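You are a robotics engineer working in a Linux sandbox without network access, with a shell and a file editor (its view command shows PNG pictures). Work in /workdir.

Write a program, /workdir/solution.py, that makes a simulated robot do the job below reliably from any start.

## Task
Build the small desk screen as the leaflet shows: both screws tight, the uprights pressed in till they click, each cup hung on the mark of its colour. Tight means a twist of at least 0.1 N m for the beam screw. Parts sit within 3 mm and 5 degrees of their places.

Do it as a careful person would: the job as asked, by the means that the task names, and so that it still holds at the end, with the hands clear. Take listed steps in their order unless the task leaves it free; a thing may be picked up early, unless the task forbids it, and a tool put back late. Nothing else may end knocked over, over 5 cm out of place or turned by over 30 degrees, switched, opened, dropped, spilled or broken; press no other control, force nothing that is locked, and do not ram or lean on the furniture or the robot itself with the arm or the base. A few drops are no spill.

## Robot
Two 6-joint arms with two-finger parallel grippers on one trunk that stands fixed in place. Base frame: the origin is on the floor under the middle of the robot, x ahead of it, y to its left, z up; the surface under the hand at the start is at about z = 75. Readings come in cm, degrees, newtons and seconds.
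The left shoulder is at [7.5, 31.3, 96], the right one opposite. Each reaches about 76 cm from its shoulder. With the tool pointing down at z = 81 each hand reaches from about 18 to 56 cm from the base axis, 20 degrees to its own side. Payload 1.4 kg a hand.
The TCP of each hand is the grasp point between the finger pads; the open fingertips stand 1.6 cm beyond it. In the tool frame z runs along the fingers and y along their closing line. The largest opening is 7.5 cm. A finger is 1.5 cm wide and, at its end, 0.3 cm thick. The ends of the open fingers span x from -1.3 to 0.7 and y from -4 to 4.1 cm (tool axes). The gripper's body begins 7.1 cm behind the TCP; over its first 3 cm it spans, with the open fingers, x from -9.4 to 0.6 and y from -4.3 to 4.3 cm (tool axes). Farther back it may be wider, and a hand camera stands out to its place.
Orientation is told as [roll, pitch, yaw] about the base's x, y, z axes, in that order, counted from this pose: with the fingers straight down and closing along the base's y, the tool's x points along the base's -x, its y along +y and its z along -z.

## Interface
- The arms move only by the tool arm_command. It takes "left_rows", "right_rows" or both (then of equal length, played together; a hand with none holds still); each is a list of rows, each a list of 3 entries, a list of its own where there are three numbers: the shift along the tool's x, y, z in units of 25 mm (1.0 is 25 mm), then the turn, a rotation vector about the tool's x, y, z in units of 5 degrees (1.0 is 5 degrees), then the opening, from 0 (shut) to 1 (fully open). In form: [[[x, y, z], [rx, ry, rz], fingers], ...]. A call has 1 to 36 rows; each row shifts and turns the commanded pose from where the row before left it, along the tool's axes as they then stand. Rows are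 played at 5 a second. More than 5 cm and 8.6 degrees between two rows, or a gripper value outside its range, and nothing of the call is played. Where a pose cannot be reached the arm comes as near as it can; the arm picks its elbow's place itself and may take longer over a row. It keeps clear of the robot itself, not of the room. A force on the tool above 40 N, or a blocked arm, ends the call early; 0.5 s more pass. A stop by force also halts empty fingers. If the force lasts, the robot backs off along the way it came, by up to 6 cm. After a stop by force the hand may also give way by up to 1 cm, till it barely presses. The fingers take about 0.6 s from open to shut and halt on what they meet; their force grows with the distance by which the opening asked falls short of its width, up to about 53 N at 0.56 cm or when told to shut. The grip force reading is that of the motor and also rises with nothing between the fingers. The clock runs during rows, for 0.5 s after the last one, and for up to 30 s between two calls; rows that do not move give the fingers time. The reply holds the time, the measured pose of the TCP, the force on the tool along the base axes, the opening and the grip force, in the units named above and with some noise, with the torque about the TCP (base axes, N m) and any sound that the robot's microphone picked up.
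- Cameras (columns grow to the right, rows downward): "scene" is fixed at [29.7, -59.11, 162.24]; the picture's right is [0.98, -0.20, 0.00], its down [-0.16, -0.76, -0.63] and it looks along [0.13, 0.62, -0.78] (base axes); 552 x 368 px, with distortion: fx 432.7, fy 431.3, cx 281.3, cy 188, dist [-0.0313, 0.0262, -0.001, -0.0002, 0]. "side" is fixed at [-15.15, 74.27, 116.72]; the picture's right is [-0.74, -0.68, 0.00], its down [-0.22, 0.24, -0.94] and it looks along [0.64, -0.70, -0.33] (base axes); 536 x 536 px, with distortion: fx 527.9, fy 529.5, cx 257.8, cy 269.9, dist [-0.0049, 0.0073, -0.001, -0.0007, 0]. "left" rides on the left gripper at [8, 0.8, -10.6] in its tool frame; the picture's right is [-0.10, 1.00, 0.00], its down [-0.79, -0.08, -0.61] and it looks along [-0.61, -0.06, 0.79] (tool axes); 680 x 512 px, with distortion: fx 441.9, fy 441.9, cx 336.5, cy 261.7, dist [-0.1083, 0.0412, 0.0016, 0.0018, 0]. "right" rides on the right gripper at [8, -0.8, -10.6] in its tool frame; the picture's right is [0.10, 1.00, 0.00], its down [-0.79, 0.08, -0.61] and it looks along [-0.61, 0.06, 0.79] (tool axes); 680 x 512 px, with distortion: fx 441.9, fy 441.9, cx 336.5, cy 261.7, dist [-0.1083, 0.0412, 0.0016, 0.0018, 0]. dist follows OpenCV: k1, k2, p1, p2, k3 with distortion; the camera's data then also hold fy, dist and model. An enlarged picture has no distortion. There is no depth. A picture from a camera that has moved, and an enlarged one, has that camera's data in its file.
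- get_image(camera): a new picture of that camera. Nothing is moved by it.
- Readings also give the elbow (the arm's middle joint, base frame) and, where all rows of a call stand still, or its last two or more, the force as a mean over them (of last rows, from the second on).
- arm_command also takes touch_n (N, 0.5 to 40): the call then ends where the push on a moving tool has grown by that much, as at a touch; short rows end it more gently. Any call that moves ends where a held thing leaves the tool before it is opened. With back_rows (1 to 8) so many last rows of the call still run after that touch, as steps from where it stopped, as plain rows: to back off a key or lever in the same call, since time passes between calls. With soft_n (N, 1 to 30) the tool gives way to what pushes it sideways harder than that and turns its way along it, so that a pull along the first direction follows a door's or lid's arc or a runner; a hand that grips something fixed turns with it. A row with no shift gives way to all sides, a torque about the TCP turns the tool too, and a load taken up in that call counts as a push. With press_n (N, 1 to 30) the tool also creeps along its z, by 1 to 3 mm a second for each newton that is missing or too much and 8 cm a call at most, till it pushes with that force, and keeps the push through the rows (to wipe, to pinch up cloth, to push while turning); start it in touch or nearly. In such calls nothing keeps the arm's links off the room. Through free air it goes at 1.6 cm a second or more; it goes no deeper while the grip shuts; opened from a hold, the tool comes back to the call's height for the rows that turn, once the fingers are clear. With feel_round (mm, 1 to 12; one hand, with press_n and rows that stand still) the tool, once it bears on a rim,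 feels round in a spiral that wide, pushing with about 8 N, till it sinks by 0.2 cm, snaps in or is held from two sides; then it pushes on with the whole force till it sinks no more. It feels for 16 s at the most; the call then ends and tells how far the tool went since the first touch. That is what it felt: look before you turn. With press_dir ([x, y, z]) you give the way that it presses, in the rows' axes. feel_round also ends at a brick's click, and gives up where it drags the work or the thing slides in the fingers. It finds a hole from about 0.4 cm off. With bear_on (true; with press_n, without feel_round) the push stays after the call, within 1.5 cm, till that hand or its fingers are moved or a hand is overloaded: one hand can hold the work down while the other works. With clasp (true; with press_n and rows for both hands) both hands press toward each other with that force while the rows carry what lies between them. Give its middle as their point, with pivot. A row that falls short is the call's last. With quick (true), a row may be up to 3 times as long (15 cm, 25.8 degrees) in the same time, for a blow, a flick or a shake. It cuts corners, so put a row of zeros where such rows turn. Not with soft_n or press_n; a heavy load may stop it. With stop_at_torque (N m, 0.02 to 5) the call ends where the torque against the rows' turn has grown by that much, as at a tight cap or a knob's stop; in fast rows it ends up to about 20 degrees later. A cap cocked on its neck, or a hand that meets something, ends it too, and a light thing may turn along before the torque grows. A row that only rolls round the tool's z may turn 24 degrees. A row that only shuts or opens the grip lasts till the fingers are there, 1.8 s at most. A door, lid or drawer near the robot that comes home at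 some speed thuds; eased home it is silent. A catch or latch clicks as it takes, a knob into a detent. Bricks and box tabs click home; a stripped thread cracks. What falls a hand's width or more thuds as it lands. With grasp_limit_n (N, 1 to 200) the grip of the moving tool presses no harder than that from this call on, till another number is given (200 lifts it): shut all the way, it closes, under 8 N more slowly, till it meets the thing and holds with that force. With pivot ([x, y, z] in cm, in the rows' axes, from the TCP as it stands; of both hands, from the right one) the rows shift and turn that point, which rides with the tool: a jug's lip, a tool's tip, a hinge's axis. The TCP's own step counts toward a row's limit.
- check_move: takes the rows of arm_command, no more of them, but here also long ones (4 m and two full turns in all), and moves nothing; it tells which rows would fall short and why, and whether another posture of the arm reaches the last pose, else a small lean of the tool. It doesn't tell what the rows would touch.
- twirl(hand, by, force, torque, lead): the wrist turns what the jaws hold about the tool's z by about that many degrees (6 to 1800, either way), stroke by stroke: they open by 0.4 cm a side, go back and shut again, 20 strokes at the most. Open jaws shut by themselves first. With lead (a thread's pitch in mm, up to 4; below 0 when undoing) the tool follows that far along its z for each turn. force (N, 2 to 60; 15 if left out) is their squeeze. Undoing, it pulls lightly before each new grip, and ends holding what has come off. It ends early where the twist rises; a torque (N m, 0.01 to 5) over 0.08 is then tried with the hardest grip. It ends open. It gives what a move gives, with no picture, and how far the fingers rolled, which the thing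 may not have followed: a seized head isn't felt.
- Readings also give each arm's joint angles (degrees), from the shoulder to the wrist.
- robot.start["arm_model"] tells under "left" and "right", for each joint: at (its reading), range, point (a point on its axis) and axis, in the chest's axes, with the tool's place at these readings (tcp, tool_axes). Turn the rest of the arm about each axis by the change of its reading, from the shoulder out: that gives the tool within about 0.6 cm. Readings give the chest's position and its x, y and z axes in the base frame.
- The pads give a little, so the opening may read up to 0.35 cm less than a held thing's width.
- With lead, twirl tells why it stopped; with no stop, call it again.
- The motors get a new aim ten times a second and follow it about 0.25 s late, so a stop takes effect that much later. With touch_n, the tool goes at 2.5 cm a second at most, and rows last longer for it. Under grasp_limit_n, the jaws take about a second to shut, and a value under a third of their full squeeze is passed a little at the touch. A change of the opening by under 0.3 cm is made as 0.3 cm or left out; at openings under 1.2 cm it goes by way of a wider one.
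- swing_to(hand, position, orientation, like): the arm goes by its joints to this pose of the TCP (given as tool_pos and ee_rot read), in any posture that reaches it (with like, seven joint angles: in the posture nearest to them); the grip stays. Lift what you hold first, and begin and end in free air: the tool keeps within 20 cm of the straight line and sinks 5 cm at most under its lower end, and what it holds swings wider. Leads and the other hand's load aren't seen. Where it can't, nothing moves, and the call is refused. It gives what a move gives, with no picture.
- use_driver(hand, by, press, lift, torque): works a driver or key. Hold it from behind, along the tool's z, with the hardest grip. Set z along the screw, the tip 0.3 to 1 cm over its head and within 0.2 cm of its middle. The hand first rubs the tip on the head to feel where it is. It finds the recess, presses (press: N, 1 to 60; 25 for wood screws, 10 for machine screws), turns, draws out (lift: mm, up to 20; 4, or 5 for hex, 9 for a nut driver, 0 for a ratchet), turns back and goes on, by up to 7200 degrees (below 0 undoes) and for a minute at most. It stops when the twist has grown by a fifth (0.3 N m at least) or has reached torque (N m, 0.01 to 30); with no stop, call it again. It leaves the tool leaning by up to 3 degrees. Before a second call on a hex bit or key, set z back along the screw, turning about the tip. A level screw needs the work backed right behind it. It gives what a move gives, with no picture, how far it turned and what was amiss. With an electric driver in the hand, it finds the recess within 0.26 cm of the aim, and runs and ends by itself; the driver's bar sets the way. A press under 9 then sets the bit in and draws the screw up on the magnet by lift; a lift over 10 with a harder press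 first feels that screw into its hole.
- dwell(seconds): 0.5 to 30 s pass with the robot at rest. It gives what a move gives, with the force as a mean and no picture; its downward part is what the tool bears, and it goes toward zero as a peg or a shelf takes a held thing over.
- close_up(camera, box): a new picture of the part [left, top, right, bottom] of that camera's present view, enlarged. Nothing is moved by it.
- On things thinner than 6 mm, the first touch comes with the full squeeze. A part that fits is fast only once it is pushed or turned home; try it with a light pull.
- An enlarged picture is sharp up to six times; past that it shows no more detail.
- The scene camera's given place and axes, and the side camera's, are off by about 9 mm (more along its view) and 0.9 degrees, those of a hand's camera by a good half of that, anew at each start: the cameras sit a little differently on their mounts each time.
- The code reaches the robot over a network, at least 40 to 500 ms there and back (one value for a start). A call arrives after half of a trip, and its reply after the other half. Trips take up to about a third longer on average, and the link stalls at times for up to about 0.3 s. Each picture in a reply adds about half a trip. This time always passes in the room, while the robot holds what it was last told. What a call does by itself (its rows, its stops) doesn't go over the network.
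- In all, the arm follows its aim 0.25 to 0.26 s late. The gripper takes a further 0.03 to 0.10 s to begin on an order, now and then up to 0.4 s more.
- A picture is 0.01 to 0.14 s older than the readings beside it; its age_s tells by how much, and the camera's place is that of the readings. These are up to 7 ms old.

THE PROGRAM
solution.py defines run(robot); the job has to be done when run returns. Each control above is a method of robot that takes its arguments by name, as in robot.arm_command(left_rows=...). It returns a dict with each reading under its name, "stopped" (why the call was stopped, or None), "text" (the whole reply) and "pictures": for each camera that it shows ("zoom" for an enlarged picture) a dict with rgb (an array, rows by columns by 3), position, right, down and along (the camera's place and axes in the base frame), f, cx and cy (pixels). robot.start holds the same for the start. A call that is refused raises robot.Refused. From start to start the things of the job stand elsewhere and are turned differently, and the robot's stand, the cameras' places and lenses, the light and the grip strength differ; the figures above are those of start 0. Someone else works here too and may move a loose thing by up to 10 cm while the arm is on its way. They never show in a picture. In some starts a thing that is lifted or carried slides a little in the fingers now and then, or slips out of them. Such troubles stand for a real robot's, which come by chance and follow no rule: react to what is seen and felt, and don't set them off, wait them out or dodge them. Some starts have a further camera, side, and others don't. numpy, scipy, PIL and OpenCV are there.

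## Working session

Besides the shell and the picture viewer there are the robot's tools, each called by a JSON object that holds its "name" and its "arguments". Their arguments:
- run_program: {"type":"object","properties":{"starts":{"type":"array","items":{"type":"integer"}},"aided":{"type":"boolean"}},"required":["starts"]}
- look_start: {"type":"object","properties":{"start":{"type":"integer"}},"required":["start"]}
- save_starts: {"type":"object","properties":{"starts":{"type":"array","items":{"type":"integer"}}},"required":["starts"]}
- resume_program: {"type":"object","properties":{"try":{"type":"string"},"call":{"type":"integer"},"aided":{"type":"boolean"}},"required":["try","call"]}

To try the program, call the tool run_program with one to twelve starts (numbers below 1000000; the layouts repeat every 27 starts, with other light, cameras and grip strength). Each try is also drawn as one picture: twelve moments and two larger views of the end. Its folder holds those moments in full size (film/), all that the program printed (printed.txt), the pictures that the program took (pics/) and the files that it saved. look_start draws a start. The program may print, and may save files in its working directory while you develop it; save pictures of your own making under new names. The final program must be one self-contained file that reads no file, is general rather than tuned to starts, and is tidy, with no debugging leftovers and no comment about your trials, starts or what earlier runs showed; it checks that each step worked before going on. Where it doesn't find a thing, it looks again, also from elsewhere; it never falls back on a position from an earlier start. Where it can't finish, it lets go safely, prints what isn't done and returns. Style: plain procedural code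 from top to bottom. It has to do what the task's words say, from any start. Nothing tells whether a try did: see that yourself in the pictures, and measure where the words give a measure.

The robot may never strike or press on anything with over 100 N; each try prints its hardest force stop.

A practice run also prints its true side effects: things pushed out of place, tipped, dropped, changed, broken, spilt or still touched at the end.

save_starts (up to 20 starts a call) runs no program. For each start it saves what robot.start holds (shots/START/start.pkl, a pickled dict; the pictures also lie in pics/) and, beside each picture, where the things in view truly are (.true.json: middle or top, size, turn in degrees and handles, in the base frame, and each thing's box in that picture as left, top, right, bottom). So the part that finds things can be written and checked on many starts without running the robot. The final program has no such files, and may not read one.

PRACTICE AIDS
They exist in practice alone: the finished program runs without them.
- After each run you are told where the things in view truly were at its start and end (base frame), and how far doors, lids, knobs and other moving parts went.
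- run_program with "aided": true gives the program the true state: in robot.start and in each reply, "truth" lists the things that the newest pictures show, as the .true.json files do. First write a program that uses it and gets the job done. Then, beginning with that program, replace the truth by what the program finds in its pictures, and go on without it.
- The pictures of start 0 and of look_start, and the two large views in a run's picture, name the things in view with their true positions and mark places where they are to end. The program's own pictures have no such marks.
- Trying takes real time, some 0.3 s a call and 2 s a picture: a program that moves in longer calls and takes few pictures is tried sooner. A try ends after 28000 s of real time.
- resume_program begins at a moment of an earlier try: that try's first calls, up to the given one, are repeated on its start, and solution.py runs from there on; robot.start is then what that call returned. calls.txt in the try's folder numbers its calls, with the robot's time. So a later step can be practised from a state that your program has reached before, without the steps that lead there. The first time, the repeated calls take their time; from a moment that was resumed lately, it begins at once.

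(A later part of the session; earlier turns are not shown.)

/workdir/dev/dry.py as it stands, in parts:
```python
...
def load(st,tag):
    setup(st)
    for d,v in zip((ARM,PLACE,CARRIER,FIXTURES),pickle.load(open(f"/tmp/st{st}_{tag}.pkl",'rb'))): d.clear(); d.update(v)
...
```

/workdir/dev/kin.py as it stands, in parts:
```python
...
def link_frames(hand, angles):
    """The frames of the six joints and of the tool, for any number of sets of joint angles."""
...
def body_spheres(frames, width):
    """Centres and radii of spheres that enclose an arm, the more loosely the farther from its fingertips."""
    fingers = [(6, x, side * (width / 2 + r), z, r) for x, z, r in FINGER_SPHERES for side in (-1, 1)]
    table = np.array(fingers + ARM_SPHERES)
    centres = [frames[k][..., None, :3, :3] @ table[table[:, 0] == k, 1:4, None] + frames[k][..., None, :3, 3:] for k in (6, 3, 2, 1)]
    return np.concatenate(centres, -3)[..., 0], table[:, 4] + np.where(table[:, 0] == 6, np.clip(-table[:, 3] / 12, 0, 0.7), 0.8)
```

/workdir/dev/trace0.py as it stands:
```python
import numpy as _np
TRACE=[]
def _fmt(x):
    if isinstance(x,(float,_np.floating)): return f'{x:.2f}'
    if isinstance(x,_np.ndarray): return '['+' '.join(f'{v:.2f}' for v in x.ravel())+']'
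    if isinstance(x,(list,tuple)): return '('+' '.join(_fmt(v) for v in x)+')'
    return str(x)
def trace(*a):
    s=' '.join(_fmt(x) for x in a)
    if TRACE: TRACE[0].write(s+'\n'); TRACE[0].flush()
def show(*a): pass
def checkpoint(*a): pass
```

```bash
cd /workdir; for s in 1 2 3 4 5 6 7 8 9 10 11 12; do grep -hv "follow\|SHOW\|pulse\|settle\|track\|travel\|viewpoint\|REPLY" runs/036_start$s/trace.txt | awk -v s=$s '/^CHECK beam/{printf "%s beam %s %s %s | ", s,$3,$4,$8} /watch.*screw/{last=$8" "$9" "$10} /^CHECKPOINT in_screw/{printf "%s | ", last} END{print ""}'; done; grep -h "^STROKE" runs/036_start8/trace.txt | cut -c1-120
```

```text
1 beam [0.03 -0.04 0.09] | [0.12 -0.08 0.71 | [0.07 0.07 0.49 | 
2 beam [0.08 0.04 0.32] | [0.12 -0.10 0.50 | [-0.02 0.07 0.58 | 
3 beam [0.00 -0.03 0.01] | [-0.04 0.04 0.53 | [0.06 0.08 0.56 | 
4 beam [0.11 -0.07 0.18] | [0.08 -0.12 0.59 | 
5 beam [0.01 -0.01 -0.03] | [0.11 -0.10 0.64 | [-0.03 0.10 0.60 | 
6 beam [0.06 0.00 -0.10] | [0.03 -0.11 0.62 | [-0.02 0.06 0.56 | 
7 beam [0.06 -0.05 0.07] | [0.15 -0.10 0.64 | [-0.05 0.05 0.54 | 
8 beam [-0.07 -0.06 0.00] | [0.01 -0.05 0.51 | [-0.04 -0.07 0.61 | 
9 beam [0.01 -0.00 -0.12] | [0.11 -0.09 0.63 | [-0.01 0.08 0.51 | 
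10 beam [-0.11 -0.03 -0.01] | [0.15 -0.11 0.64 | [-0.05 -0.07 0.63 | 
11 beam [0.06 0.01 -0.01] | [0.14 -0.10 0.63 | [0.09 -0.11 0.60 | 
12 beam [-0.03 -0.08 0.13] | [0.08 0.07 0.52 | [0.01 0.08 0.55 | 
STROKE h 0.45 ((80.80 -36.00)) w 0.93 [0.09 0.05 0.02] head [0.18 0.23 1.65]
STROKE h 0.40 ((80.80 152.00)) w 0.93 [0.07 0.08 0.07] head [0.17 0.24 1.64]
STROKE h 0.35 ((80.80 -5.00)) w 0.93 [0.04 0.05 0.06] head [0.18 0.21 1.63]
STROKE h 0.31 ((80.70 -177.00)) w 0.93 [0.07 0.10 0.06] head [0.16 0.23 1.64]
STROKE h 0.26 ((80.70 16.00)) w 0.96 [0.05 0.04 0.06] head [0.17 0.24 1.65]
STROKE h 0.23 ((80.60 -152.00)) w 0.96 [0.03 0.09 0.05] head [0.21 0.24 1.64]
STROKE h 0.18 ((80.60 44.00)) w 0.93 [0.01 0.05 0.05] head [0.26 0.21 1.65]
STROKE h 0.13 ((80.50 -126.00)) w 0.93 [0.09 0.05 0.02] head [0.16 0.25 1.67]
STROKE h 0.10 ((80.50 67.00)) w 0.93 [0.05 0.07 0.05] head [0.20 0.22 1.66]
STROKE h 0.05 ((80.40 -98.00)) w 0.90 [0.05 0.09 0.04] head [0.18 0.22 1.70]
STROKE h 0.01 ((80.40 96.00)) w 0.90 [0.08 0.09 0.25] head [0.19 0.23 1.73]
STROKE h 0.01 ((80.40 96.00)) w 0.00 [] head [0.24 0.03 2.13]
STROKE h 0.00 ((80.40 70.00)) w 0.90 [0.16 0.26 0.32] head [0.14 0.06 1.78]
STROKE h 0.03 ((80.40 69.00)) w 0.90 [0.17 0.14 0.32] head [0.41 0.07 1.77]
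STROKE h 0.04 ((80.40 68.00)) w 0.90 [0.18 0.13 0.33] head [0.38 0.08 1.78]
STROKE h 0.40 ((80.80 -31.00) (80.40 68.00)) w 0.93 [0.04 0.08 0.08] head [0.38 0.12 1.65]
STROKE h 0.35 ((80.80 157.00) (80.40 68.00)) w 0.93 [0.04 0.09 0.05] head [0.31 0.09 1.70]
STROKE h 0.29 ((80.80 -10.00) (80.40 68.00)) w 0.96 [0.05 0.06 0.05] head [0.33 0.07 1.68]
STROKE h 0.23 ((80.70 179.00) (80.40 68.00)) w 0.96 [0.09 0.10 0.06] head [0.29 0.12 1.64]
STROKE h 0.17 ((80.70 18.00) (80.40 68.00)) w 0.93 [0.04 0.07 0.04] head [0.30 0.13 1.64]
STROKE h 0.12 ((80.60 -153.00) (80.40 68.00)) w 0.93 [0.05 0.06 0.07] head [0.27 0.13 1.64]
STROKE h 0.07 ((80.60 39.00) (80.40 68.00)) w 0.96 [0.07 0.06 0.05] head [0.29 0.14 1.61]
STROKE h 0.03 ((80.50 -123.00) (80.40 68.00)) w 0.93 [0.07 0.07 0.01] head [0.64 0.12 1.54]
STROKE h 0.00 ((80.50 68.00) (80.40 68.00)) w 0.90 [0.08 0.05 0.06] head [0.37 0.14 1.72]
STROKE h -0.01 ((80.40 -109.00) (80.40 68.00)) w 0.90 [0.05 0.01 0.07] head [0.39 0.11 1.69]
STROKE h -0.02 ((80.40 77.00) (80.40 68.00)) w 0.90 [0.04 0.16 0.26] head [0.16 0.13 1.69]
STROKE h 0.02 ((80.40 74.00) (80.40 68.00)) w 0.90 [0.25 0.16 0.14] head [0.09 0.08 1.79]
STROKE h 0.02 ((80.40 71.00) (80.40 68.00)) w 0.90 [0.24 0.18 0.07] head [0.23 0.07 1.82]
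STROKE h 0.02 ((80.40 71.00) (80.40 68.00)) w 0.90 [0.18 0.11 0.01] head [0.22 0.05 1.81]
STROKE h 0.01 ((80.40 71.00) (80.40 68.00)) w 0.00 [0.03] head [0.50 0.21 2.11]
STROKE h 0.00 ((80.40 68.00) (80.40 68.00)) w 0.90 [0.23 0.06 0.14] head [0.10 0.07 1.72]
STROKE h 0.04 ((80.40 68.00) (80.40 68.00)) w 0.00 [0.02] head [0.42 0.04 2.09]
STROKE h 0.00 ((80.40 67.00) (80.40 68.00)) w 0.90 [0.26 0.08 0.13] head [0.12 0.08 1.71]
STROKE h 0.04 ((80.40 67.00) (80.40 68.00)) w 0.00 [0.02] head [0.54 -0.00 2.08]
STROKE h 0.00 ((80.40 67.00) (80.40 68.00)) w 0.90 [0.20 0.09 0.16] head [0.18 0.09 1.69]
STROKE h 0.04 ((80.40 67.00) (80.40 68.00)) w 0.00 [-0.00] head [0.17 0.17 2.03]
STROKE h 0.00 ((80.40 66.00) (80.40 68.00)) w 0.90 [0.19 0.05 0.15] head [0.30 0.07 1.73]
STROKE h 0.05 ((80.40 66.00) (80.40 68.00)) w 0.00 [0.03] head [0.53 0.09 2.14]
STROKE h 0.00 ((80.40 66.00) (80.40 68.00)) w 0.87 [0.18 0.04 0.16] head [0.21 0.05 1.74]
```

```bash
cd /workdir; grep -h "^REPLY" runs/03[3-6]_start*/trace.txt | grep -v "heard\|left the tool" | sed 's/^REPLY [0-9]* //; s/row [0-9]*/row N/; s/[0-9.]* cm/X cm/g' | cut -c1-200 | sort | uniq -c | sort -rn | head -20; grep -v "follow\|pulse\|settle\|SHOW" runs/036_start5/trace.txt | awk '/===== pen/{p=1} p' | cut -c1-200 | head -40
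```

```text
    214 arm_command hardest press of base, trunk or arm so far: 60 N
    181 arm_command left hand out of reach, approached as far as the arm can: row N (row 1: the arm would meet the other arm; short by X cm and 2.0 degrees) | hardest press of base, trunk or arm so far: 60 N
     86 arm_command left hand out of reach, approached as far as the arm can: row N (row 1: the arm would meet the other arm; short by X cm and 4.0 degrees) | hardest press of base, trunk or arm so far: 60 N
     72 arm_command left hand out of reach, approached as far as the arm can: row N (row 1: the arm would meet the other arm; short by X cm and 3.0 degrees) | hardest press of base, trunk or arm so far: 60 N
     23 swing_to hardest press of base, trunk or arm so far: 60 N
     15 arm_command stopped in row N (right hand): the arm was blocked; the commanded pose is now the measured one
      5 arm_command stopped in row N (left hand): the force on the tool passed its limit at 40 N (the readings are from after the stop); the commanded pose is now the measured one
      5 arm_command left hand out of reach, approached as far as the arm can: row N (row 1: the arm would meet the other arm; short by X cm and 5.0 degrees) | hardest press of base, trunk or arm so far: 60 N
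      4 arm_command left hand out of reach, approached as far as the arm can: row N (row 1: the arm would meet the other arm; short by X cm and 6.0 degrees) | hardest press of base, trunk or arm so far: 60 N
      4 arm_command left hand out of reach, approached as far as the arm can: row N (row 1: the arm would meet the other arm; short by X cm and 4.0 degrees) | the right forearm leant on something, up to 5 N
      4 arm_command left hand out of reach, approached as far as the arm can: row N (row 1: the arm would meet the other arm; short by X cm and 4.0 degrees)
      3 arm_command left hand out of reach, approached as far as the arm can: row N (row 3: the arm would meet the robot's body; short by X cm and 2.0 degrees)
      3 arm_command left hand out of reach, approached as far as the arm can: row N (row 1: the arm would meet the other arm; short by X cm and 5.0 degrees) | the right forearm leant on something, up to 6 N
      3 arm_command left hand out of reach, approached as far as the arm can: row N (row 1: joint 4 at its end (1 is at the shoulder); short by X cm and 2.0 degrees)
      2 arm_command left hand out of reach, approached as far as the arm can: row N (row 3: the arm would meet the robot's body; short by X cm and 3.0 degrees)
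      2 arm_command left hand out of reach, approached as far as the arm can: row N (row 1: the arm would meet the other arm; short by X cm and 4.0 degrees) | the right forearm leant on something, up to 6 N
      2 arm_command left hand out of reach, approached as far as the arm can: row N (row 1: the arm would meet the other arm; short by X cm and 3.0 degrees) | the right forearm leant on something, up to 6 N
      2 arm_command left hand out of reach, approached as far as the arm can: row N (row 1: the arm would meet the other arm; short by X cm and 2.0 degrees) | the right forearm leant on something, up to 6 N
      2 arm_command left hand out of reach, approached as far as the arm can: row N (row 1: joint 4 at its end (1 is at the shoulder); short by X cm and 3.0 degrees)
      1 arm_command the right forearm leant on something, up to 6 N | hardest press of base, trunk or arm so far: 60 N
===== pen
  grasp left pen appeal 6.96 7.96 8.00 at [0.00 -1.34 8.20] lean 20.00 4.60
  grasp right pen appeal -1013.71 -488.10 8.00 at [0.00 -3.21 7.20] lean 50.00 0.28
  travel left [-6.39 -9.83 138.10 55.18 -21.69 -91.12] corners 3
REPLY 1916 arm_command left hand out of reach, approached as far as the arm can: row 21 (row 21: the arm would meet the robot's body; short by 0.9 cm and 6.0 degrees)
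STOPPED left out of reach
  track left 32 miss [15.82 -13.67 1.12 8.22 -29.19 93.42]
PUT pen False ((pen [0.52 0.12 0.01] 0.02 0))
  grasp left pen appeal 7.00 8.00 8.00 at [0.00 -1.34 8.20] lean 20.00 4.60
  grasp right pen appeal -1013.71 -488.10 8.00 at [0.00 -3.21 7.20] lean 50.00 0.28
  travel left [-6.55 -9.80 138.00 55.10 -21.59 -90.94] corners 3
REPLY 1918 arm_command left hand out of reach, approached as far as the arm can: row 3 (row 3: the arm would meet the robot's body; short by 0.3 cm and 2.0 degrees)
STOPPED left out of reach
  track left 20 miss [15.55 -13.02 1.07 8.29 -29.03 93.24]
PUT pen False ((pen [0.52 0.12 0.01] 0.02 0))
  grasp left pen appeal 6.98 7.98 8.00 at [0.00 -1.34 8.20] lean 20.00 4.60
  grasp right pen appeal -1013.71 -488.10 8.00 at [0.00 -3.21 7.20] lean 50.00 0.28
  travel left [-6.40 -9.88 138.06 55.16 -21.80 -90.94] corners 3
REPLY 1920 arm_command left hand out of reach, approached as far as the arm can: row 3 (row 3: the arm would meet the robot's body; short by 0.4 cm and 2.0 degrees)
STOPPED left out of reach
  track left 19 miss [14.89 -12.44 0.91 8.31 -28.82 93.13]
PUT pen False ((pen [0.52 0.12 0.01] 0.02 0))
  grasp left pen appeal 6.98 7.98 8.00 at [0.00 -1.34 8.20] lean 20.00 4.60
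  grasp right pen appeal -1013.71 -488.10 8.00 at [0.00 -3.21 7.20] lean 50.00 0.28
  travel left [-6.40 -9.88 138.06 55.13 -21.80 -90.94] corners 3
REPLY 1922 arm_command left hand out of reach, approached as far as the arm can: row 3 (row 3: the arm would meet the robot's body; short by 0.3 cm and 3.0 degrees)
STOPPED left out of reach
  track left 20 miss [14.79 -12.13 0.89 8.34 -28.84 93.14]
PUT pen False ((pen [0.52 0.12 0.01] 0.02 0))
  grasp left pen appeal 6.98 7.98 8.00 at [0.00 -1.34 8.20] lean 20.00 4.60
  grasp right pen appeal -1013.71 -488.10 8.00 at [0.00 -3.21 7.20] lean 50.00 0.28
  travel left [-6.40 -9.88 138.06 55.14 -21.80 -90.94] corners 3
REPLY 1924 arm_command left hand out of reach, approached as far as the arm can: row 3 (row 3: the arm would meet the robot's body; short by 0.4 cm and 3.0 degrees)
STOPPED left out of reach
  track left 19 miss [14.34 -11.83 0.82 8.36 -28.81 93.04]
PUT pen False ((pen [0.52 0.12 0.01] 0.02 0))
  grasp left pen appeal 6.98 7.98 8.00 at [0.00 -1.34 8.20] lean 20.00 4.60
  grasp right pen appeal -1013.71 -488.10 8.00 at [0.00 -3.21 7.20] lean 50.00 0.28
  travel left [-6.40 -9.88 138.06 55.18 -21.80 -90.94] corners 3
REPLY 1926 arm_command left hand out of reach, approached as far as the arm can: row 3 (row 3: the arm would meet the robot's body; short by 0.3 cm and 2.0 degrees)
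```

```bash
cd /workdir; grep -c "meet the other arm" runs/03[3-6]_start*/trace.txt | grep -v ":0"; grep -c "leant on" runs/03[3-6]_start*/trace.txt | grep -v ":0"; grep -c "arm was blocked" runs/03[3-6]_start*/trace.txt | grep -v ":0"; grep -c "joint 4 at its end" runs/03[3-6]_start*/trace.txt | grep -v ":0"; for s in 7 8 12; do grep -v "follow\|pulse\|settle\|SHOW" runs/036_start$s/trace.txt | grep -B3 -A3 "REPLY.*arm was blocked" | cut -c1-170 | head -16; echo; done
```

```text
runs/035_start5/trace.txt:367
runs/035_start5/trace.txt:20
runs/035_start2/trace.txt:2
runs/035_start3/trace.txt:4
runs/035_start4/trace.txt:6
runs/035_start5/trace.txt:2
runs/036_start12/trace.txt:4
runs/036_start7/trace.txt:6
runs/036_start8/trace.txt:8
runs/035_start5/trace.txt:10
  haul [48.50 7.47] -119.83 force 16.32 slip [0.92 -0.02 -0.01 -0.10 -1.71 3.33] 1.17
  track right 3 miss [0.46 -0.19 1.16 -2.77 0.01 0.15]
  haul [47.97 7.13] -120.67 force 16.58 slip [0.97 -0.02 -0.01 -1.10 -1.17 2.79] 1.17
REPLY 242 arm_command stopped in row 6 (right hand): the arm was blocked; the commanded pose is now the measured one
STOPPED right stopped in row 6 (right hand): the arm was blocked; the commanded pose is now the measured one
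  track right 3 miss [0.15 -0.15 0.71 -3.08 -1.45 -0.01]
  haul [48.02 7.07] -120.87 force 17.56 slip [0.99 -0.03 -0.01 -0.98 -1.08 2.35] 1.17
REPLY 244 arm_command stopped in row 8 (right hand): the arm was blocked; the commanded pose is now the measured one
STOPPED right stopped in row 8 (right hand): the arm was blocked; the commanded pose is now the measured one
  track right 3 miss [0.52 -0.05 0.84 -2.47 -0.16 0.27]
  haul [48.15 6.85] -121.15 force 18.24 slip [0.98 -0.03 -0.02 -0.91 -1.01 2.23] 1.17
REPLY 246 arm_command stopped in row 8 (right hand): the arm was blocked; the commanded pose is now the measured one
STOPPED right stopped in row 8 (right hand): the arm was blocked; the commanded pose is now the measured one
  track right 3 miss [0.80 -0.04 0.76 -1.96 -0.51 0.80]
  haul [47.90 6.88] -121.88 force 18.23 slip [1.00 -0.05 -0.02 -0.45 -1.11 1.12] 1.15

  haul [49.75 6.47] -120.26 force 16.99 slip [0.66 0.01 0.16 1.03 -3.02 4.10] 1.17
  track right 4 miss [0.30 -0.07 1.42 -3.82 -0.93 0.20]
  haul [49.06 6.13] -121.16 force 17.69 slip [0.74 -0.01 0.17 0.69 -2.70 2.76] 1.17
REPLY 184 arm_command stopped in row 6 (right hand): the arm was blocked; the commanded pose is now the measured one
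STOPPED right stopped in row 6 (right hand): the arm was blocked; the commanded pose is now the measured one
  track right 3 miss [0.10 -0.08 0.99 -3.42 -0.78 -0.43]
  haul [48.78 6.02] -121.50 force 18.58 slip [0.75 -0.02 0.17 0.37 -1.64 1.80] 1.17
REPLY 186 arm_command stopped in row 7 (right hand): the arm was blocked; the commanded pose is now the measured one
STOPPED right stopped in row 7 (right hand): the arm was blocked; the commanded pose is now the measured one
  track right 2 miss [0.21 0.04 1.04 -2.47 -0.68 -0.53]
  haul [48.83 5.96] -121.52 force 19.19 slip [0.76 -0.02 0.16 0.39 -1.64 1.70] 1.17
REPLY 188 arm_command stopped in row 7 (right hand): the arm was blocked; the commanded pose is now the measured one
STOPPED right stopped in row 7 (right hand): the arm was blocked; the commanded pose is now the measured one
  track right 2 miss [0.34 -0.03 1.08 -2.45 -0.46 -0.19]
  haul [48.88 5.88] -121.70 force 19.71 slip [0.75 -0.02 0.16 0.37 -1.63 1.61] 1.17
REPLY 190 arm_command stopped in row 8 (right hand): the arm was blocked; the commanded pose is now the measured one

  haul [51.36 5.94] -120.27 force 14.79 slip [0.43 0.02 0.07 0.75 -3.22 3.99] 1.19
  track right 5 miss [0.75 -0.01 0.92 -3.68 -1.89 0.61]
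  haul [49.97 5.81] -122.81 force 15.78 slip [0.57 0.03 0.10 0.66 -3.41 3.73] 1.19
REPLY 159 arm_command stopped in row 6 (right hand): the arm was blocked; the commanded pose is now the measured one
STOPPED right stopped in row 6 (right hand): the arm was blocked; the commanded pose is now the measured one
  track right 3 miss [0.43 0.18 0.43 -3.84 -1.88 -0.71]
  haul [49.95 5.78] -123.17 force 17.53 slip [0.57 0.01 0.09 0.14 -2.77 2.55] 1.16
REPLY 161 arm_command stopped in row 8 (right hand): the arm was blocked; the commanded pose is now the measured one
STOPPED right stopped in row 8 (right hand): the arm was blocked; the commanded pose is now the measured one
  track right 3 miss [0.48 0.18 0.32 -1.98 -0.79 -0.06]
  haul [49.74 5.52] -123.82 force 18.44 slip [0.58 -0.00 0.07 0.02 -1.60 1.63] 1.16
```

```bash
cd /workdir/dev; cat > t41.py <<'E'
from build import *
import builtins
r=np.array([9.4,-23.5,139.2,63.4,-51,2.3])
F=link_frames('left',r)
for k,f in enumerate(F): print(k,f[:3,3].round(1), f[:3,2].round(2), f[:3,0].round(2))
c,rad=body_spheres(F,6)
for p,q in list(zip(c,rad))[36:]: print(p.round(1),q.round(1))
E
python3 t41.py
```

```text
0 [ 6. 30. 96.] [0. 0. 1.] [0.99 0.16 0.  ]
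1 [ 8.  30.3 96. ] [-0.39 -0.07  0.92] [0.9  0.15 0.4 ]
2 [ -2.4  28.6 120.2] [0.43 0.07 0.9 ] [ 0.89  0.15 -0.43]
3 [ 21.9  32.6 115. ] [-0.02 -0.    1.  ] [0.99 0.16 0.02]
4 [ 22.   32.7 107.6] [-0.14  0.77  0.63] [0.99 0.16 0.02]
5 [ 22.   32.7 107.6] [-0.14  0.77  0.63] [ 0.98  0.19 -0.02]
6 [20.  19.1 97.2] [ 0.14 -0.77 -0.63] [-0.98 -0.19  0.02]
[ 20.4  23.9 104.5] 2.6
[ 20.1  25.6 102.3] 2.6
[ 19.7  27.3 100.2] 2.6
[ 23.6  24.5 104.5] 2.6
[ 23.2  26.2 102.3] 2.6
[ 22.8  27.9 100.1] 2.6
[ 26.7  25.1 104.4] 2.6
[ 26.3  26.8 102.2] 2.6
[ 26.   28.5 100.1] 2.6
[ 22.7  29.1 104.7] 4.2
[ 22.1  32.6 107.6] 4.2
[ 16.4  27.9 104.8] 1.7
[ 13.5  27.3 104.8] 1.9
[  9.9  26.3 104.6] 3.1
[ 21.9  32.6 115. ] 4.8
[ 22.   32.6 111. ] 4.3
[ 28.5  33.7 107.7] 5.0
[ -2.4  28.6 120.2] 5.8
[  1.9  29.3 124.7] 3.8
[  5.5  29.9 123. ] 3.8
[  9.   30.5 121.3] 3.8
[ 12.6  31.1 119.5] 3.8
[ 16.2  31.7 117.8] 3.8
[ 18.8  32.1 116.5] 3.8
[ 6.4 30.1 99.7] 4.3
[  4.   29.7 105.2] 4.3
[  1.7  29.3 110.7] 4.3
[ -0.3  29.  115.3] 4.3
```

```bash
cd /workdir; grep -h "^ENTER \(rail\|beam\)" runs/036_start*/trace.txt | cut -c1-90 | sort -s -k2,2; grep -h "^ENTER \(upright\|spacer\|screw\|pen\|clip\|note\)" runs/036_start*/trace.txt | awk '{k=$2; a=($2=="pen"||$2=="clip"||$2=="note")?$3:$4; c[k" attempt "a]++} END{for(x in c)print x,c[x]}' | sort;  grep -v "follow\|pulse\|settle\|SHOW\|track\|travel\|viewpoint" runs/036_start6/trace.txt | awk '/===== spacer 1/{p=1} /PUT spacer 1/{print; exit} p' | sed 's/ sd .*//' | cut -c1-170
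```

```text
ENTER beam 0 1.00 [0.20 0.47] [0.01 0.02 0.34 0.56 -0.75 -0.11]
ENTER beam 0 1.00 [0.44 0.53] [-0.03 -0.08 0.49 -1.00 -0.27 0.08]
ENTER beam 0 1.00 [0.41 0.40] [0.07 -0.05 0.40 0.19 0.03 0.14]
ENTER beam 0 1.00 [0.26 0.44] [0.08 -0.10 0.35 -1.08 -0.52 0.05]
ENTER beam 0 1.00 [0.04 0.29] [0.08 -0.03 0.16 -0.52 -0.73 0.02]
ENTER beam 0 1.00 [0.33 0.41] [0.06 -0.06 0.37 -0.53 -0.22 -0.04]
ENTER beam 0 1.00 [0.07 0.28] [0.05 -0.04 0.17 0.24 -0.61 0.03]
ENTER beam 0 1.00 [0.50 0.40] [0.04 -0.06 0.45 -0.86 0.29 -0.11]
ENTER beam 0 1.00 [0.35 0.33] [0.05 -0.08 0.34 -0.94 0.06 -0.02]
ENTER beam 0 1.00 [0.63 0.59] [0.02 -0.10 0.61 -0.65 0.13 0.00]
ENTER beam 0 1.00 [0.31 0.36] [-0.05 -0.08 0.34 -0.81 -0.13 0.10]
ENTER beam 0 1.00 [0.31 0.58] [0.01 0.00 0.44 -0.49 -0.78 0.05]
ENTER rail 0 1.10 [0.10 0.64] [-0.01 0.03 0.37 -0.37 -0.90 -0.04]
ENTER rail 0 1.10 [-0.09 0.04] [-0.02 0.02 -0.02 -0.59 -0.20 -0.13]
ENTER rail 0 1.10 [0.04 0.81] [-0.04 -0.00 0.43 0.61 -1.28 0.22]
ENTER rail 0 1.10 [0.00 0.47] [-0.05 -0.03 0.24 0.32 -0.79 -0.07]
ENTER rail 0 1.10 [0.02 0.79] [-0.04 -0.01 0.40 0.96 -1.28 0.15]
ENTER rail 0 1.10 [0.16 1.02] [0.03 -0.00 0.59 0.43 -1.42 0.01]
ENTER rail 1 1.10 [0.05 0.97] [-0.02 0.03 0.51 -0.48 -1.52 -0.22]
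ENTER rail 2 1.10 [0.02 0.72] [0.05 -0.06 0.37 -0.38 -1.18 -0.08]
ENTER rail 0 1.10 [-0.02 0.36] [-0.03 0.04 0.17 0.40 -0.62 0.10]
ENTER rail 0 1.10 [0.51 0.51] [0.08 0.03 0.51 -2.12 0.00 -0.21]
clip attempt 0 5
note attempt 0 4
pen attempt 0 6
screw attempt 0 23
spacer attempt 0 24
upright attempt 0 22
===== spacer 1
  grasp left spacer 1 appeal 5.08 8.00 8.00 at [-0.35 -0.29 2.75] lean 35.00 5.20
  grasp right spacer 1 appeal -2318.66 -1138.84 8.00 at [-0.00 -1.26 2.85] lean 55.00 5.20
  is there spacer 1 0.97
  is there spacer 1 0.00
  is there spacer 1 0.85
PUT spacer 1 False ((spacer 1 [-0.08 0.76 0.01] 0.00 0))
```

```bash
cd /workdir/dev; cat dry.py; cat x2.py; cat geo.py
```

```text
"""Planning-only simulation: python3 dry.py layouts..."""
import sys,re,pickle,time,devlib,numpy as np
MODS='geo shapes see kin parts belief find move plan look survey grasp handle haul mate screw build'.split()
src=''.join(re.sub(r'(?m)^from \w+ import \*\n','',open(f'/workdir/dev/{f}.py').read())+'\n' for f in ['trace0']+MODS)
exec(compile(src,'sol','exec'))
np.set_printoptions(precision=1,suppress=True,linewidth=170)
S={'t':0,'pics':0,'notes':[],'step':'','travel':0}
_trace=trace
def trace(*a):
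    _trace(*a); s=str(a[0])
    if s.startswith(('GLIDE CUT','OUT OF REACH')) or s.startswith('  travel') and a[-1] is None: S['notes'].append(S['step']+':'+s.strip()+' '+a[1])
    if s=='  margin' and a[1]<1: S['notes'].append(S['step']+':m.8')
    if s=='  viewpoint' and len(a)>5 and a[5]<0.3 and held_by(OTHER[a[1]]): S['notes'].append(f"{S['step']}:view {a[5]:.1f}")
    if s=='=====': S['step']=a[1]
    if s=='PUT' and not a[2]: S['notes'].append('FAIL '+a[1])
    if s=='  stopover': S['notes'].append(f"so {a[1][:5]}{a[2][:2].round().astype(int)}e{a[5]:.1f}")
def against_truth(): return []
def screws_truth(): return []
def truth_list(): return []
REPLY={'stopped':None,'text':'heard: snap'}
for h in HANDS: REPLY[h+'_ft_torque']=[0,0,0.3]; REPLY[h+'_ft_force']=[0,0,0]
def play(robot,hand,aims,**o):
    S['t']+=len(aims)/5+0.9; a=ARM[hand]; a['aim']=aims[-1]
    if a['grip']>0: a['width']=a['grip']
    else: a['width']=S.get('w',1.0)
    return REPLY
def track(robot,hand,reads,push=0*Z):
    reads=np.array(reads); a=ARM[hand]; play(robot,hand,list(reads)+[reads[-1]]*3)
    room=np.minimum(reads-LOWEST,HIGHEST-reads).min()
    c=clearance(hand,reads,a['width'],[g for g in surroundings(hand)],None).min()
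    if room<0: S['notes'].append(f"{S['step']}:limit {room:.1f}")
    if c<-0.35: S['notes'].append(f"{S['step']}:touch {hand} {c:.1f}"); _trace('TOUCH',hand,c)
    a['read']=reads[-1]; return REPLY
def take_aim(robot,hand): S['t']+=1.2; ARM[hand].update(aim=ARM[hand]['read'],lost=False)
def settle(robot,hand,goal,tip,room,tries=10):
    S['t']+=5; r,m=reading_for(hand,goal@inverse(tip))
    if m<0: S['notes'].append(f"{S['step']}:settle limit {m:.1f}")
    else: ARM[hand]['read']=r
def dip(robot,hand,name,height):
    S['t']+=4; ARM[hand]['read']=reading_for(hand,shift(z=height-seat_miss(name)[2])@where(hand))[0]
VIEW={'f':np.array([442.,442]),'centre':np.array([336.,261]),'dist':np.array([-.108,.04,0,0,0]),'size':np.array([680,512])}
def count(hand,name):
    return len(visible_edges(VIEW,SHAPES[name],inverse(camera_pose(hand))@where(name),solids_in_view(hand,[name]))['local'])
def look(robot,hand,names,spots=()):
    S['pics']+=1+len(spots); c={n:count(hand,n) for n in names}; _trace('   look',hand,c); return {n:float(c[n]>=12) for n in names}
def is_there(robot,hand,name):
    S['pics']+=1; c=count(hand,name); _trace('   there',hand,name,c)
    if c<12: S['notes'].append(f"{S['step']}:unseen {name} {c}")
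    return True
def relocate(robot,name): S['notes'].append(f"{S['step']}:relocate {name}"); return True
_grip=grip
def grip(robot,name,grasp):
    S['w']=grasp['width']-0.1; S['notes'].append(f"[{name[:2]}{name[-1]} {grasp['hand'][0]}{grasp['appeal']:.0f}]") if grasp['appeal']<2 and name!='foot' else 0
    return _grip(robot,name,grasp)
_pinch=pinch_head
def pinch_head(robot,hand,name,roll):
    S['w']=1.0; _pinch(robot,hand,name,roll); PLACE[name]=PLACE[name]@shift(z=-min(seat_miss(name)[2],0.2)); RUNNING_TWISTS.clear()
_pw=post_watcher
def post_watcher(robot,hand,name):
    ok=_pw(robot,hand,name)
    if not ok: S['notes'].append(f"{name}:no watcher")
    return ok
def survey(robot): return True
def haul_foot(robot):
    r=np.random.default_rng(S['seed']); p=plan_haul([])[-1]
    for _ in range(200):
        believe('foot',None,flat_pose(r.uniform(37,40.5),r.uniform(0,4),r.uniform(-148,-130)),np.full(6,.05))
        if min(thing_distance(apply(where('foot'),outer_points('foot')),*g).min() for g in surroundings('right',['foot','table']))>0.7: break
    else: S['notes'].append('site blocked')
    ARM['right']['read']=HOME+[-35,0,0,0,0,0]; S['t']+=160; return True
def setup(st):
    begin_belief(pickle.load(open(f'/workdir/shots/{st}/start.pkl','rb'))); FIXTURES.clear(); begin_driving(None)
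    for h in HANDS: ARM[h]['read']=HOME+[35*SIDE[h],0,0,0,0,0]
    T=devlib.truth_poses(devlib.truth_of(st)); g=lambda k:[t for n,t in T if n==k]; d=np.full(6,0.05)
    for n in('foot','beam','rail','pen','clip','note'): believe(n,None,g(n)[0],d)
    for n,t in zip(SPACERS,sorted(g('spacer'),key=lambda t:t[0,3])): believe(n,None,t,d)
    for n,t in zip(('teal slat','brown slat','beige slat'),sorted(g('slat'),key=lambda t:t[0,3])): believe(n,None,t,d)
    u=sorted(g('upright'),key=lambda t:t[1,3]); B=u[0]@shift(0.26,-1.5,-2.8); believe('block',None,B,d)
    for n,o in FITTINGS.items(): believe(n,'block',o,d)
    FIXTURES['rest']=(where('brown slat'),REST)
def top(label=''):
    im=np.full((560,400,3),255,np.uint8); P=lambda p:(int((p[0]-10)*4.5),int((66-p[1])*4.5))
    for k,(lo,hi,_) in FURNITURE.items(): cv2.rectangle(im,P(lo),P(hi),(180,180,180))
    for n,(T,sol) in [(n,(where(n),SHAPES[n]['solids'])) for n in PLACE]+list(FIXTURES.items()):
        for lo,hi,_ in sol:
            c=apply(T,[(x,y,z) for x in(lo[0],hi[0]) for y in(lo[1],hi[1]) for z in (lo[2],hi[2])]); cv2.polylines(im,[cv2.convexHull(np.array([P(p) for p in c]))],True,(200,0,0))
        cv2.putText(im,n[:5],P(T[:3,3]),0,0.35,(0,0,255))
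    for h in HANDS: cv2.circle(im,P(BASE[h]+[5,0,0]),4,(0,150,0),-1)
    cv2.putText(im,label,(5,12),0,0.45,(0,0,0)); return im
def checkpoint(tag):
    if tag in('survey','haul','done_upright 2'): cv2.imwrite(f"/tmp/top{S['seed']}_{tag[:4]}.png",top(f"{S['seed']} {tag}")); pickle.dump((ARM,PLACE,CARRIER,FIXTURES),open(f"/tmp/st{S['seed']}_{tag[:4]}.pkl",'wb'))
def load(st,tag):
    setup(st)
    for d,v in zip((ARM,PLACE,CARRIER,FIXTURES),pickle.load(open(f"/tmp/st{st}_{tag}.pkl",'rb'))): d.clear(); d.update(v)
if __name__=='__main__':
  for st in map(int,sys.argv[1:]):
    TRACE[:]=[open(f'/tmp/dry{st}.txt','w')]; S.update(t=0,pics=0,notes=[],step='haul',seed=st); t0=time.process_time(); setup(st); undone=list(SEATS)
    try: build(None,undone)
    except Exception: import traceback; traceback.print_exc()
    notes=[n for i,n in enumerate(S['notes']) if n not in S['notes'][max(0,i-3):i]]
    print(st,'UNDONE' if undone else 'ok',undone[:1],f"t{S['t']:.0f} pics{S['pics']} cpu{time.process_time()-t0:.0f} site",where('foot')[:2,3],round(yaw_of(where('foot'))),'|',' '.join(notes),flush=True)
def body(robot):
    begin_belief(robot.start); begin_driving(robot)
    FIXTURES["unseen"] = (np.eye(4), [box((24, -55, TABLE), (80, 60, 93))])
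    go_home(robot,'left'); go_home(robot,'right')
    rng=np.random.default_rng(int(abs(robot.start['left_tool_pos'][0])*100)); out=[]
    for hand,pi,q in (('right',0,[20,15,100,60,0,0]),('left',1,[-30,35,65,70,10,40]),('left',2,[-30,5,125,45,-20,80])):
        q=np.array(q,float); travel(robot,hand,q)
        for rep in range(100):
            if rep%10==0: take_aim(robot,hand)
            b=ARM[hand]['read'].copy(); rest=b.copy(); top=1+rep%2
            s=np.where(rng.random(6)<np.clip(0.5+(q-b)/4,0.1,0.9),1,-1)
            amp=s*FRICTION*(rng.uniform(1.0,3.0,6) if top==1 else rng.uniform(0.7,2.0,6))
            A=np.array([1,1,0,1,1,1.])
            play(robot,hand,[rest]+[rest+amp*A]*top+[rest]*2+[rest+amp*(1-A)]*top+[rest])
            out.append((pi,top,amp,ARM[hand]['read']-b))
    pickle.dump(out,open('probe.pkl','wb'))
def run(robot): harness(robot,body)
from trace0 import *
from itertools import product

import cv2
import numpy as np
from scipy.sparse.csgraph import dijkstra
from scipy.spatial import ConvexHull
from scipy.spatial.transform import Rotation

# ---------------------------------------------------------------- geometry (cm, degrees)

HANDS = ("left", "right")
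SIDE = {"left": 1, "right": -1}
OTHER = {"left": "right", "right": "left"}
TABLE = 75.0
X, Y, Z = np.eye(3)
DOWN = np.diag([-1.0, 1.0, -1.0])


def unit(v):
    return v / (np.linalg.norm(v, axis=-1, keepdims=True) + 1e-12)


def turn(axis, degrees):
    return cv2.Rodrigues(np.asarray(axis, float) * np.radians(degrees))[0]


def turn_vector(R):
    """The rotation vector of R, in degrees."""
    v = np.array([R[2, 1] - R[1, 2], R[0, 2] - R[2, 0], R[1, 0] - R[0, 1]]) / 2
    sine, cosine = np.linalg.norm(v), (np.trace(R) - 1) / 2
    if cosine < -0.99:
        return np.degrees(cv2.Rodrigues(np.ascontiguousarray(R))[0].ravel())
    return unit(v) * np.degrees(np.arctan2(sine, cosine))


def pose(R=np.eye(3), p=(0, 0, 0)):
    T = np.eye(4)
    T[:3, :3], T[:3, 3] = R, p
    return T


def shift(x=0.0, y=0.0, z=0.0):
    return pose(p=(x, y, z))


def spin(axis, degrees):
    return pose(turn(axis, degrees))


def flat_pose(x, y, yaw, z=TABLE):
    return pose(turn(Z, yaw), (x, y, z))


def flat_poses(places):
    """The poses of any number of places (x, y, yaw)."""
    T, angle = np.zeros(places.shape[:-1] + (4, 4)) + np.eye(4), np.radians(places[..., 2])
    T[..., 0, 0], T[..., 0, 1], T[..., 1, 0], T[..., 1, 1] = np.cos(angle), -np.sin(angle), np.sin(angle), np.cos(angle)
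    T[..., :2, 3] = places[..., :2]
    return T


def inverse(T):
    return pose(T[:3, :3].T, -T[:3, :3].T @ T[:3, 3])


def apply(T, points):
    return np.asarray(points, float) @ T[:3, :3].T + T[:3, 3]


def nudge(v):
    """The pose of a small motion: three shifts, then a rotation vector."""
    return pose(turn(v[3:], 1.0), v[:3])


def gap(A, B):
    """The small motion, in A's axes, that leads from A to B."""
    D = inverse(A) @ B
    return np.r_[D[:3, 3], turn_vector(D[:3, :3])]


def pose_distance(A, B):
    """The larger of the shift between two poses and a third of the degrees between them."""
    move = gap(A, B)
    return max(np.linalg.norm(move[:3]), np.linalg.norm(move[3:]) / 3)


def carry_over(T):
    """The matrix that tells a small motion of frame T in the axes that T is given in."""
    R, p = T[:3, :3], T[:3, 3]
    A = np.zeros((6, 6))
    A[:3, :3] = A[3:, 3:] = R
    A[:3, 3:] = np.radians(np.cross(p, R.T).T)
    return A


def yaw_of(T):
    return np.degrees(np.arctan2(T[1, 0], T[0, 0]))


def tilt_of(T):
    return np.degrees(np.arccos(np.clip(T[2, 2], -1, 1)))


def wrap(degrees, period=360.0):
    return (degrees + period / 2) % period - period / 2
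```

```bash
cd /workdir/dev; cat > t42.py <<'E'
import pickle,glob,numpy as np
np.set_printoptions(precision=2,suppress=True)
for kind in ('*slat','rail','beam','upright 1'):
  for f in sorted(glob.glob(f'/workdir/runs/036_start*/cp_entered_{kind}.pkl')):
    st,cov,n=pickle.load(open(f,'rb')); name=f.split('entered_')[1][:-4]; T=st['PLACE'][name]; Ti=np.linalg.inv(T)
    s=np.sign(T[1,1])
    print(f.split('/')[3][4:],name,st['CARRIER'][name],'roll %.2f yaw %.2f'%(np.degrees(np.arcsin(T[1,2])),np.degrees(np.arcsin(T[1,0]))),'tcp in part',Ti[:3,3],'lean %.1f'%np.degrees(np.arcsin(T[2,0])))
E
python3 t42.py
```

```text
start1 beige slat right roll -0.62 yaw 0.10 tcp in part [ 0.07 -0.09  3.23] lean -24.8
start1 brown slat right roll 3.64 yaw 0.40 tcp in part [ 0.18 -0.1   3.19] lean -24.7
start1 teal slat right roll -2.02 yaw 0.01 tcp in part [ 0.03 -0.01  3.03] lean -33.9
start10 beige slat right roll -0.31 yaw -0.18 tcp in part [-0.17 -0.14  3.3 ] lean -24.9
start10 brown slat right roll -0.56 yaw 0.11 tcp in part [-0.58 -0.13  3.08] lean -24.3
start10 teal slat right roll -0.68 yaw -0.07 tcp in part [-0.01 -0.07  3.13] lean -24.7
start12 beige slat right roll -0.43 yaw 0.28 tcp in part [ 0.08 -0.16  2.97] lean -24.6
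start12 brown slat right roll -0.87 yaw 0.23 tcp in part [ 0.11 -0.15  2.94] lean -24.7
start12 teal slat right roll -0.76 yaw 0.44 tcp in part [ 0.09 -0.24  2.97] lean -25.0
start2 brown slat right roll -0.73 yaw 0.19 tcp in part [-0.47 -0.2   3.  ] lean -24.9
start3 beige slat right roll 0.06 yaw 0.59 tcp in part [-0.14 -0.4   3.08] lean -24.3
start3 brown slat right roll -1.11 yaw -0.14 tcp in part [ 0.19 -0.16  3.04] lean -24.3
start3 teal slat right roll -0.63 yaw 0.06 tcp in part [ 0.1  -0.23  3.08] lean -24.9
start5 beige slat right roll -1.30 yaw 0.08 tcp in part [ 0.25 -0.14  3.22] lean -24.6
start5 brown slat right roll -0.64 yaw 0.12 tcp in part [-1.95 -0.15  3.23] lean -23.0
start5 teal slat right roll -0.68 yaw 0.01 tcp in part [ 0.09 -0.17  3.27] lean -25.5
start6 beige slat right roll -0.79 yaw 0.24 tcp in part [ 0.   -0.13  3.07] lean -20.2
start6 brown slat right roll -0.71 yaw 0.13 tcp in part [ 0.07 -0.16  3.19] lean -25.3
start6 teal slat right roll -0.68 yaw 0.28 tcp in part [ 0.11 -0.11  3.1 ] lean -24.1
start7 brown slat right roll -1.33 yaw -0.04 tcp in part [-0.57 -0.23  2.96] lean -22.6
start8 beige slat right roll -0.92 yaw 0.06 tcp in part [ 0.14 -0.03  3.4 ] lean -24.7
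start8 brown slat right roll -1.28 yaw -0.11 tcp in part [ 0.15 -0.02  3.28] lean -24.9
start8 teal slat right roll -0.80 yaw 0.15 tcp in part [-0.1  -0.06  3.45] lean -24.6
start9 beige slat right roll -0.90 yaw -0.36 tcp in part [ 0.28 -0.15  3.57] lean -17.7
start9 brown slat right roll -0.65 yaw -0.27 tcp in part [ 0.25 -0.1   3.04] lean -19.3
start9 teal slat right roll -0.63 yaw -0.41 tcp in part [-0.01 -0.14  3.5 ] lean -19.2
start1 rail right roll 0.07 yaw 0.05 tcp in part [0.03 0.03 2.12] lean -18.9
start10 rail right roll 0.09 yaw -0.08 tcp in part [-0.1   0.01  2.13] lean -22.9
start12 rail right roll -0.14 yaw 0.15 tcp in part [0.05 0.02 2.01] lean -20.0
start3 rail right roll -0.27 yaw -0.01 tcp in part [0.09 0.04 2.17] lean -24.3
start5 rail right roll -0.22 yaw -0.10 tcp in part [0.14 0.02 1.91] lean -24.4
start6 rail right roll -0.48 yaw 0.02 tcp in part [0.   0.   2.21] lean -24.9
start8 rail right roll -0.37 yaw -0.17 tcp in part [-0.04  0.03  2.11] lean -19.0
start9 rail left roll 0.70 yaw 0.03 tcp in part [-5.91  0.03  1.98] lean -29.4
start1 beam right roll -0.22 yaw -0.28 tcp in part [0.08 0.03 2.03] lean 0.5
start10 beam left roll -0.79 yaw 0.33 tcp in part [-0.02 -0.07  1.97] lean -0.5
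start11 beam right roll -0.08 yaw 0.02 tcp in part [-0.08  0.04  2.33] lean 0.7
start12 beam left roll -0.79 yaw -0.28 tcp in part [ 0.01 -0.03  1.94] lean 0.1
start2 beam right roll -0.34 yaw 0.14 tcp in part [-0.02  0.04  2.06] lean 0.5
start3 beam left roll 0.43 yaw 0.01 tcp in part [0.11 0.01 1.93] lean -0.1
start4 beam right roll -0.54 yaw -0.26 tcp in part [0.01 0.02 2.43] lean 0.6
start5 beam left roll -0.30 yaw 0.27 tcp in part [-0.11  0.01  1.94] lean -0.1
start6 beam left roll 0.45 yaw -0.26 tcp in part [ 0.09 -0.06  1.93] lean 0.1
start7 beam left roll 0.43 yaw 0.09 tcp in part [-0.04  0.03  2.01] lean 0.4
start8 beam left roll 0.73 yaw -0.06 tcp in part [-0.02 -0.01  2.07] lean -0.0
start9 beam right roll -0.96 yaw -0.28 tcp in part [-0.08  0.01  2.14] lean -0.1
start1 upright 1 left roll 0.00 yaw 0.51 tcp in part [0.03 0.01 8.45] lean -29.9
start10 upright 1 left roll -0.15 yaw -0.04 tcp in part [ 0.26 -0.02  6.92] lean -21.3
start11 upright 1 left roll -0.05 yaw 0.24 tcp in part [-0.26  0.01  8.54] lean -38.8
start12 upright 1 left roll 0.25 yaw 0.10 tcp in part [0.04 0.   8.34] lean -29.8
start2 upright 1 left roll -0.30 yaw 0.09 tcp in part [ 0.36 -0.02  6.74] lean -20.9
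start3 upright 1 left roll 0.25 yaw -0.20 tcp in part [-0.04 -0.03  6.89] lean -20.0
start5 upright 1 left roll 0.23 yaw -0.02 tcp in part [-0.15  0.01  8.34] lean -29.8
start6 upright 1 left roll -0.10 yaw -0.16 tcp in part [0.13 0.03 6.82] lean -20.6
start7 upright 1 left roll -0.33 yaw -0.01 tcp in part [ 0.09 -0.01  6.84] lean -20.5
start8 upright 1 left roll 0.08 yaw -0.12 tcp in part [-0.01 -0.01  6.84] lean -20.4
start9 upright 1 left roll 0.06 yaw 0.67 tcp in part [-0.21 -0.02  8.55] lean -29.8
```

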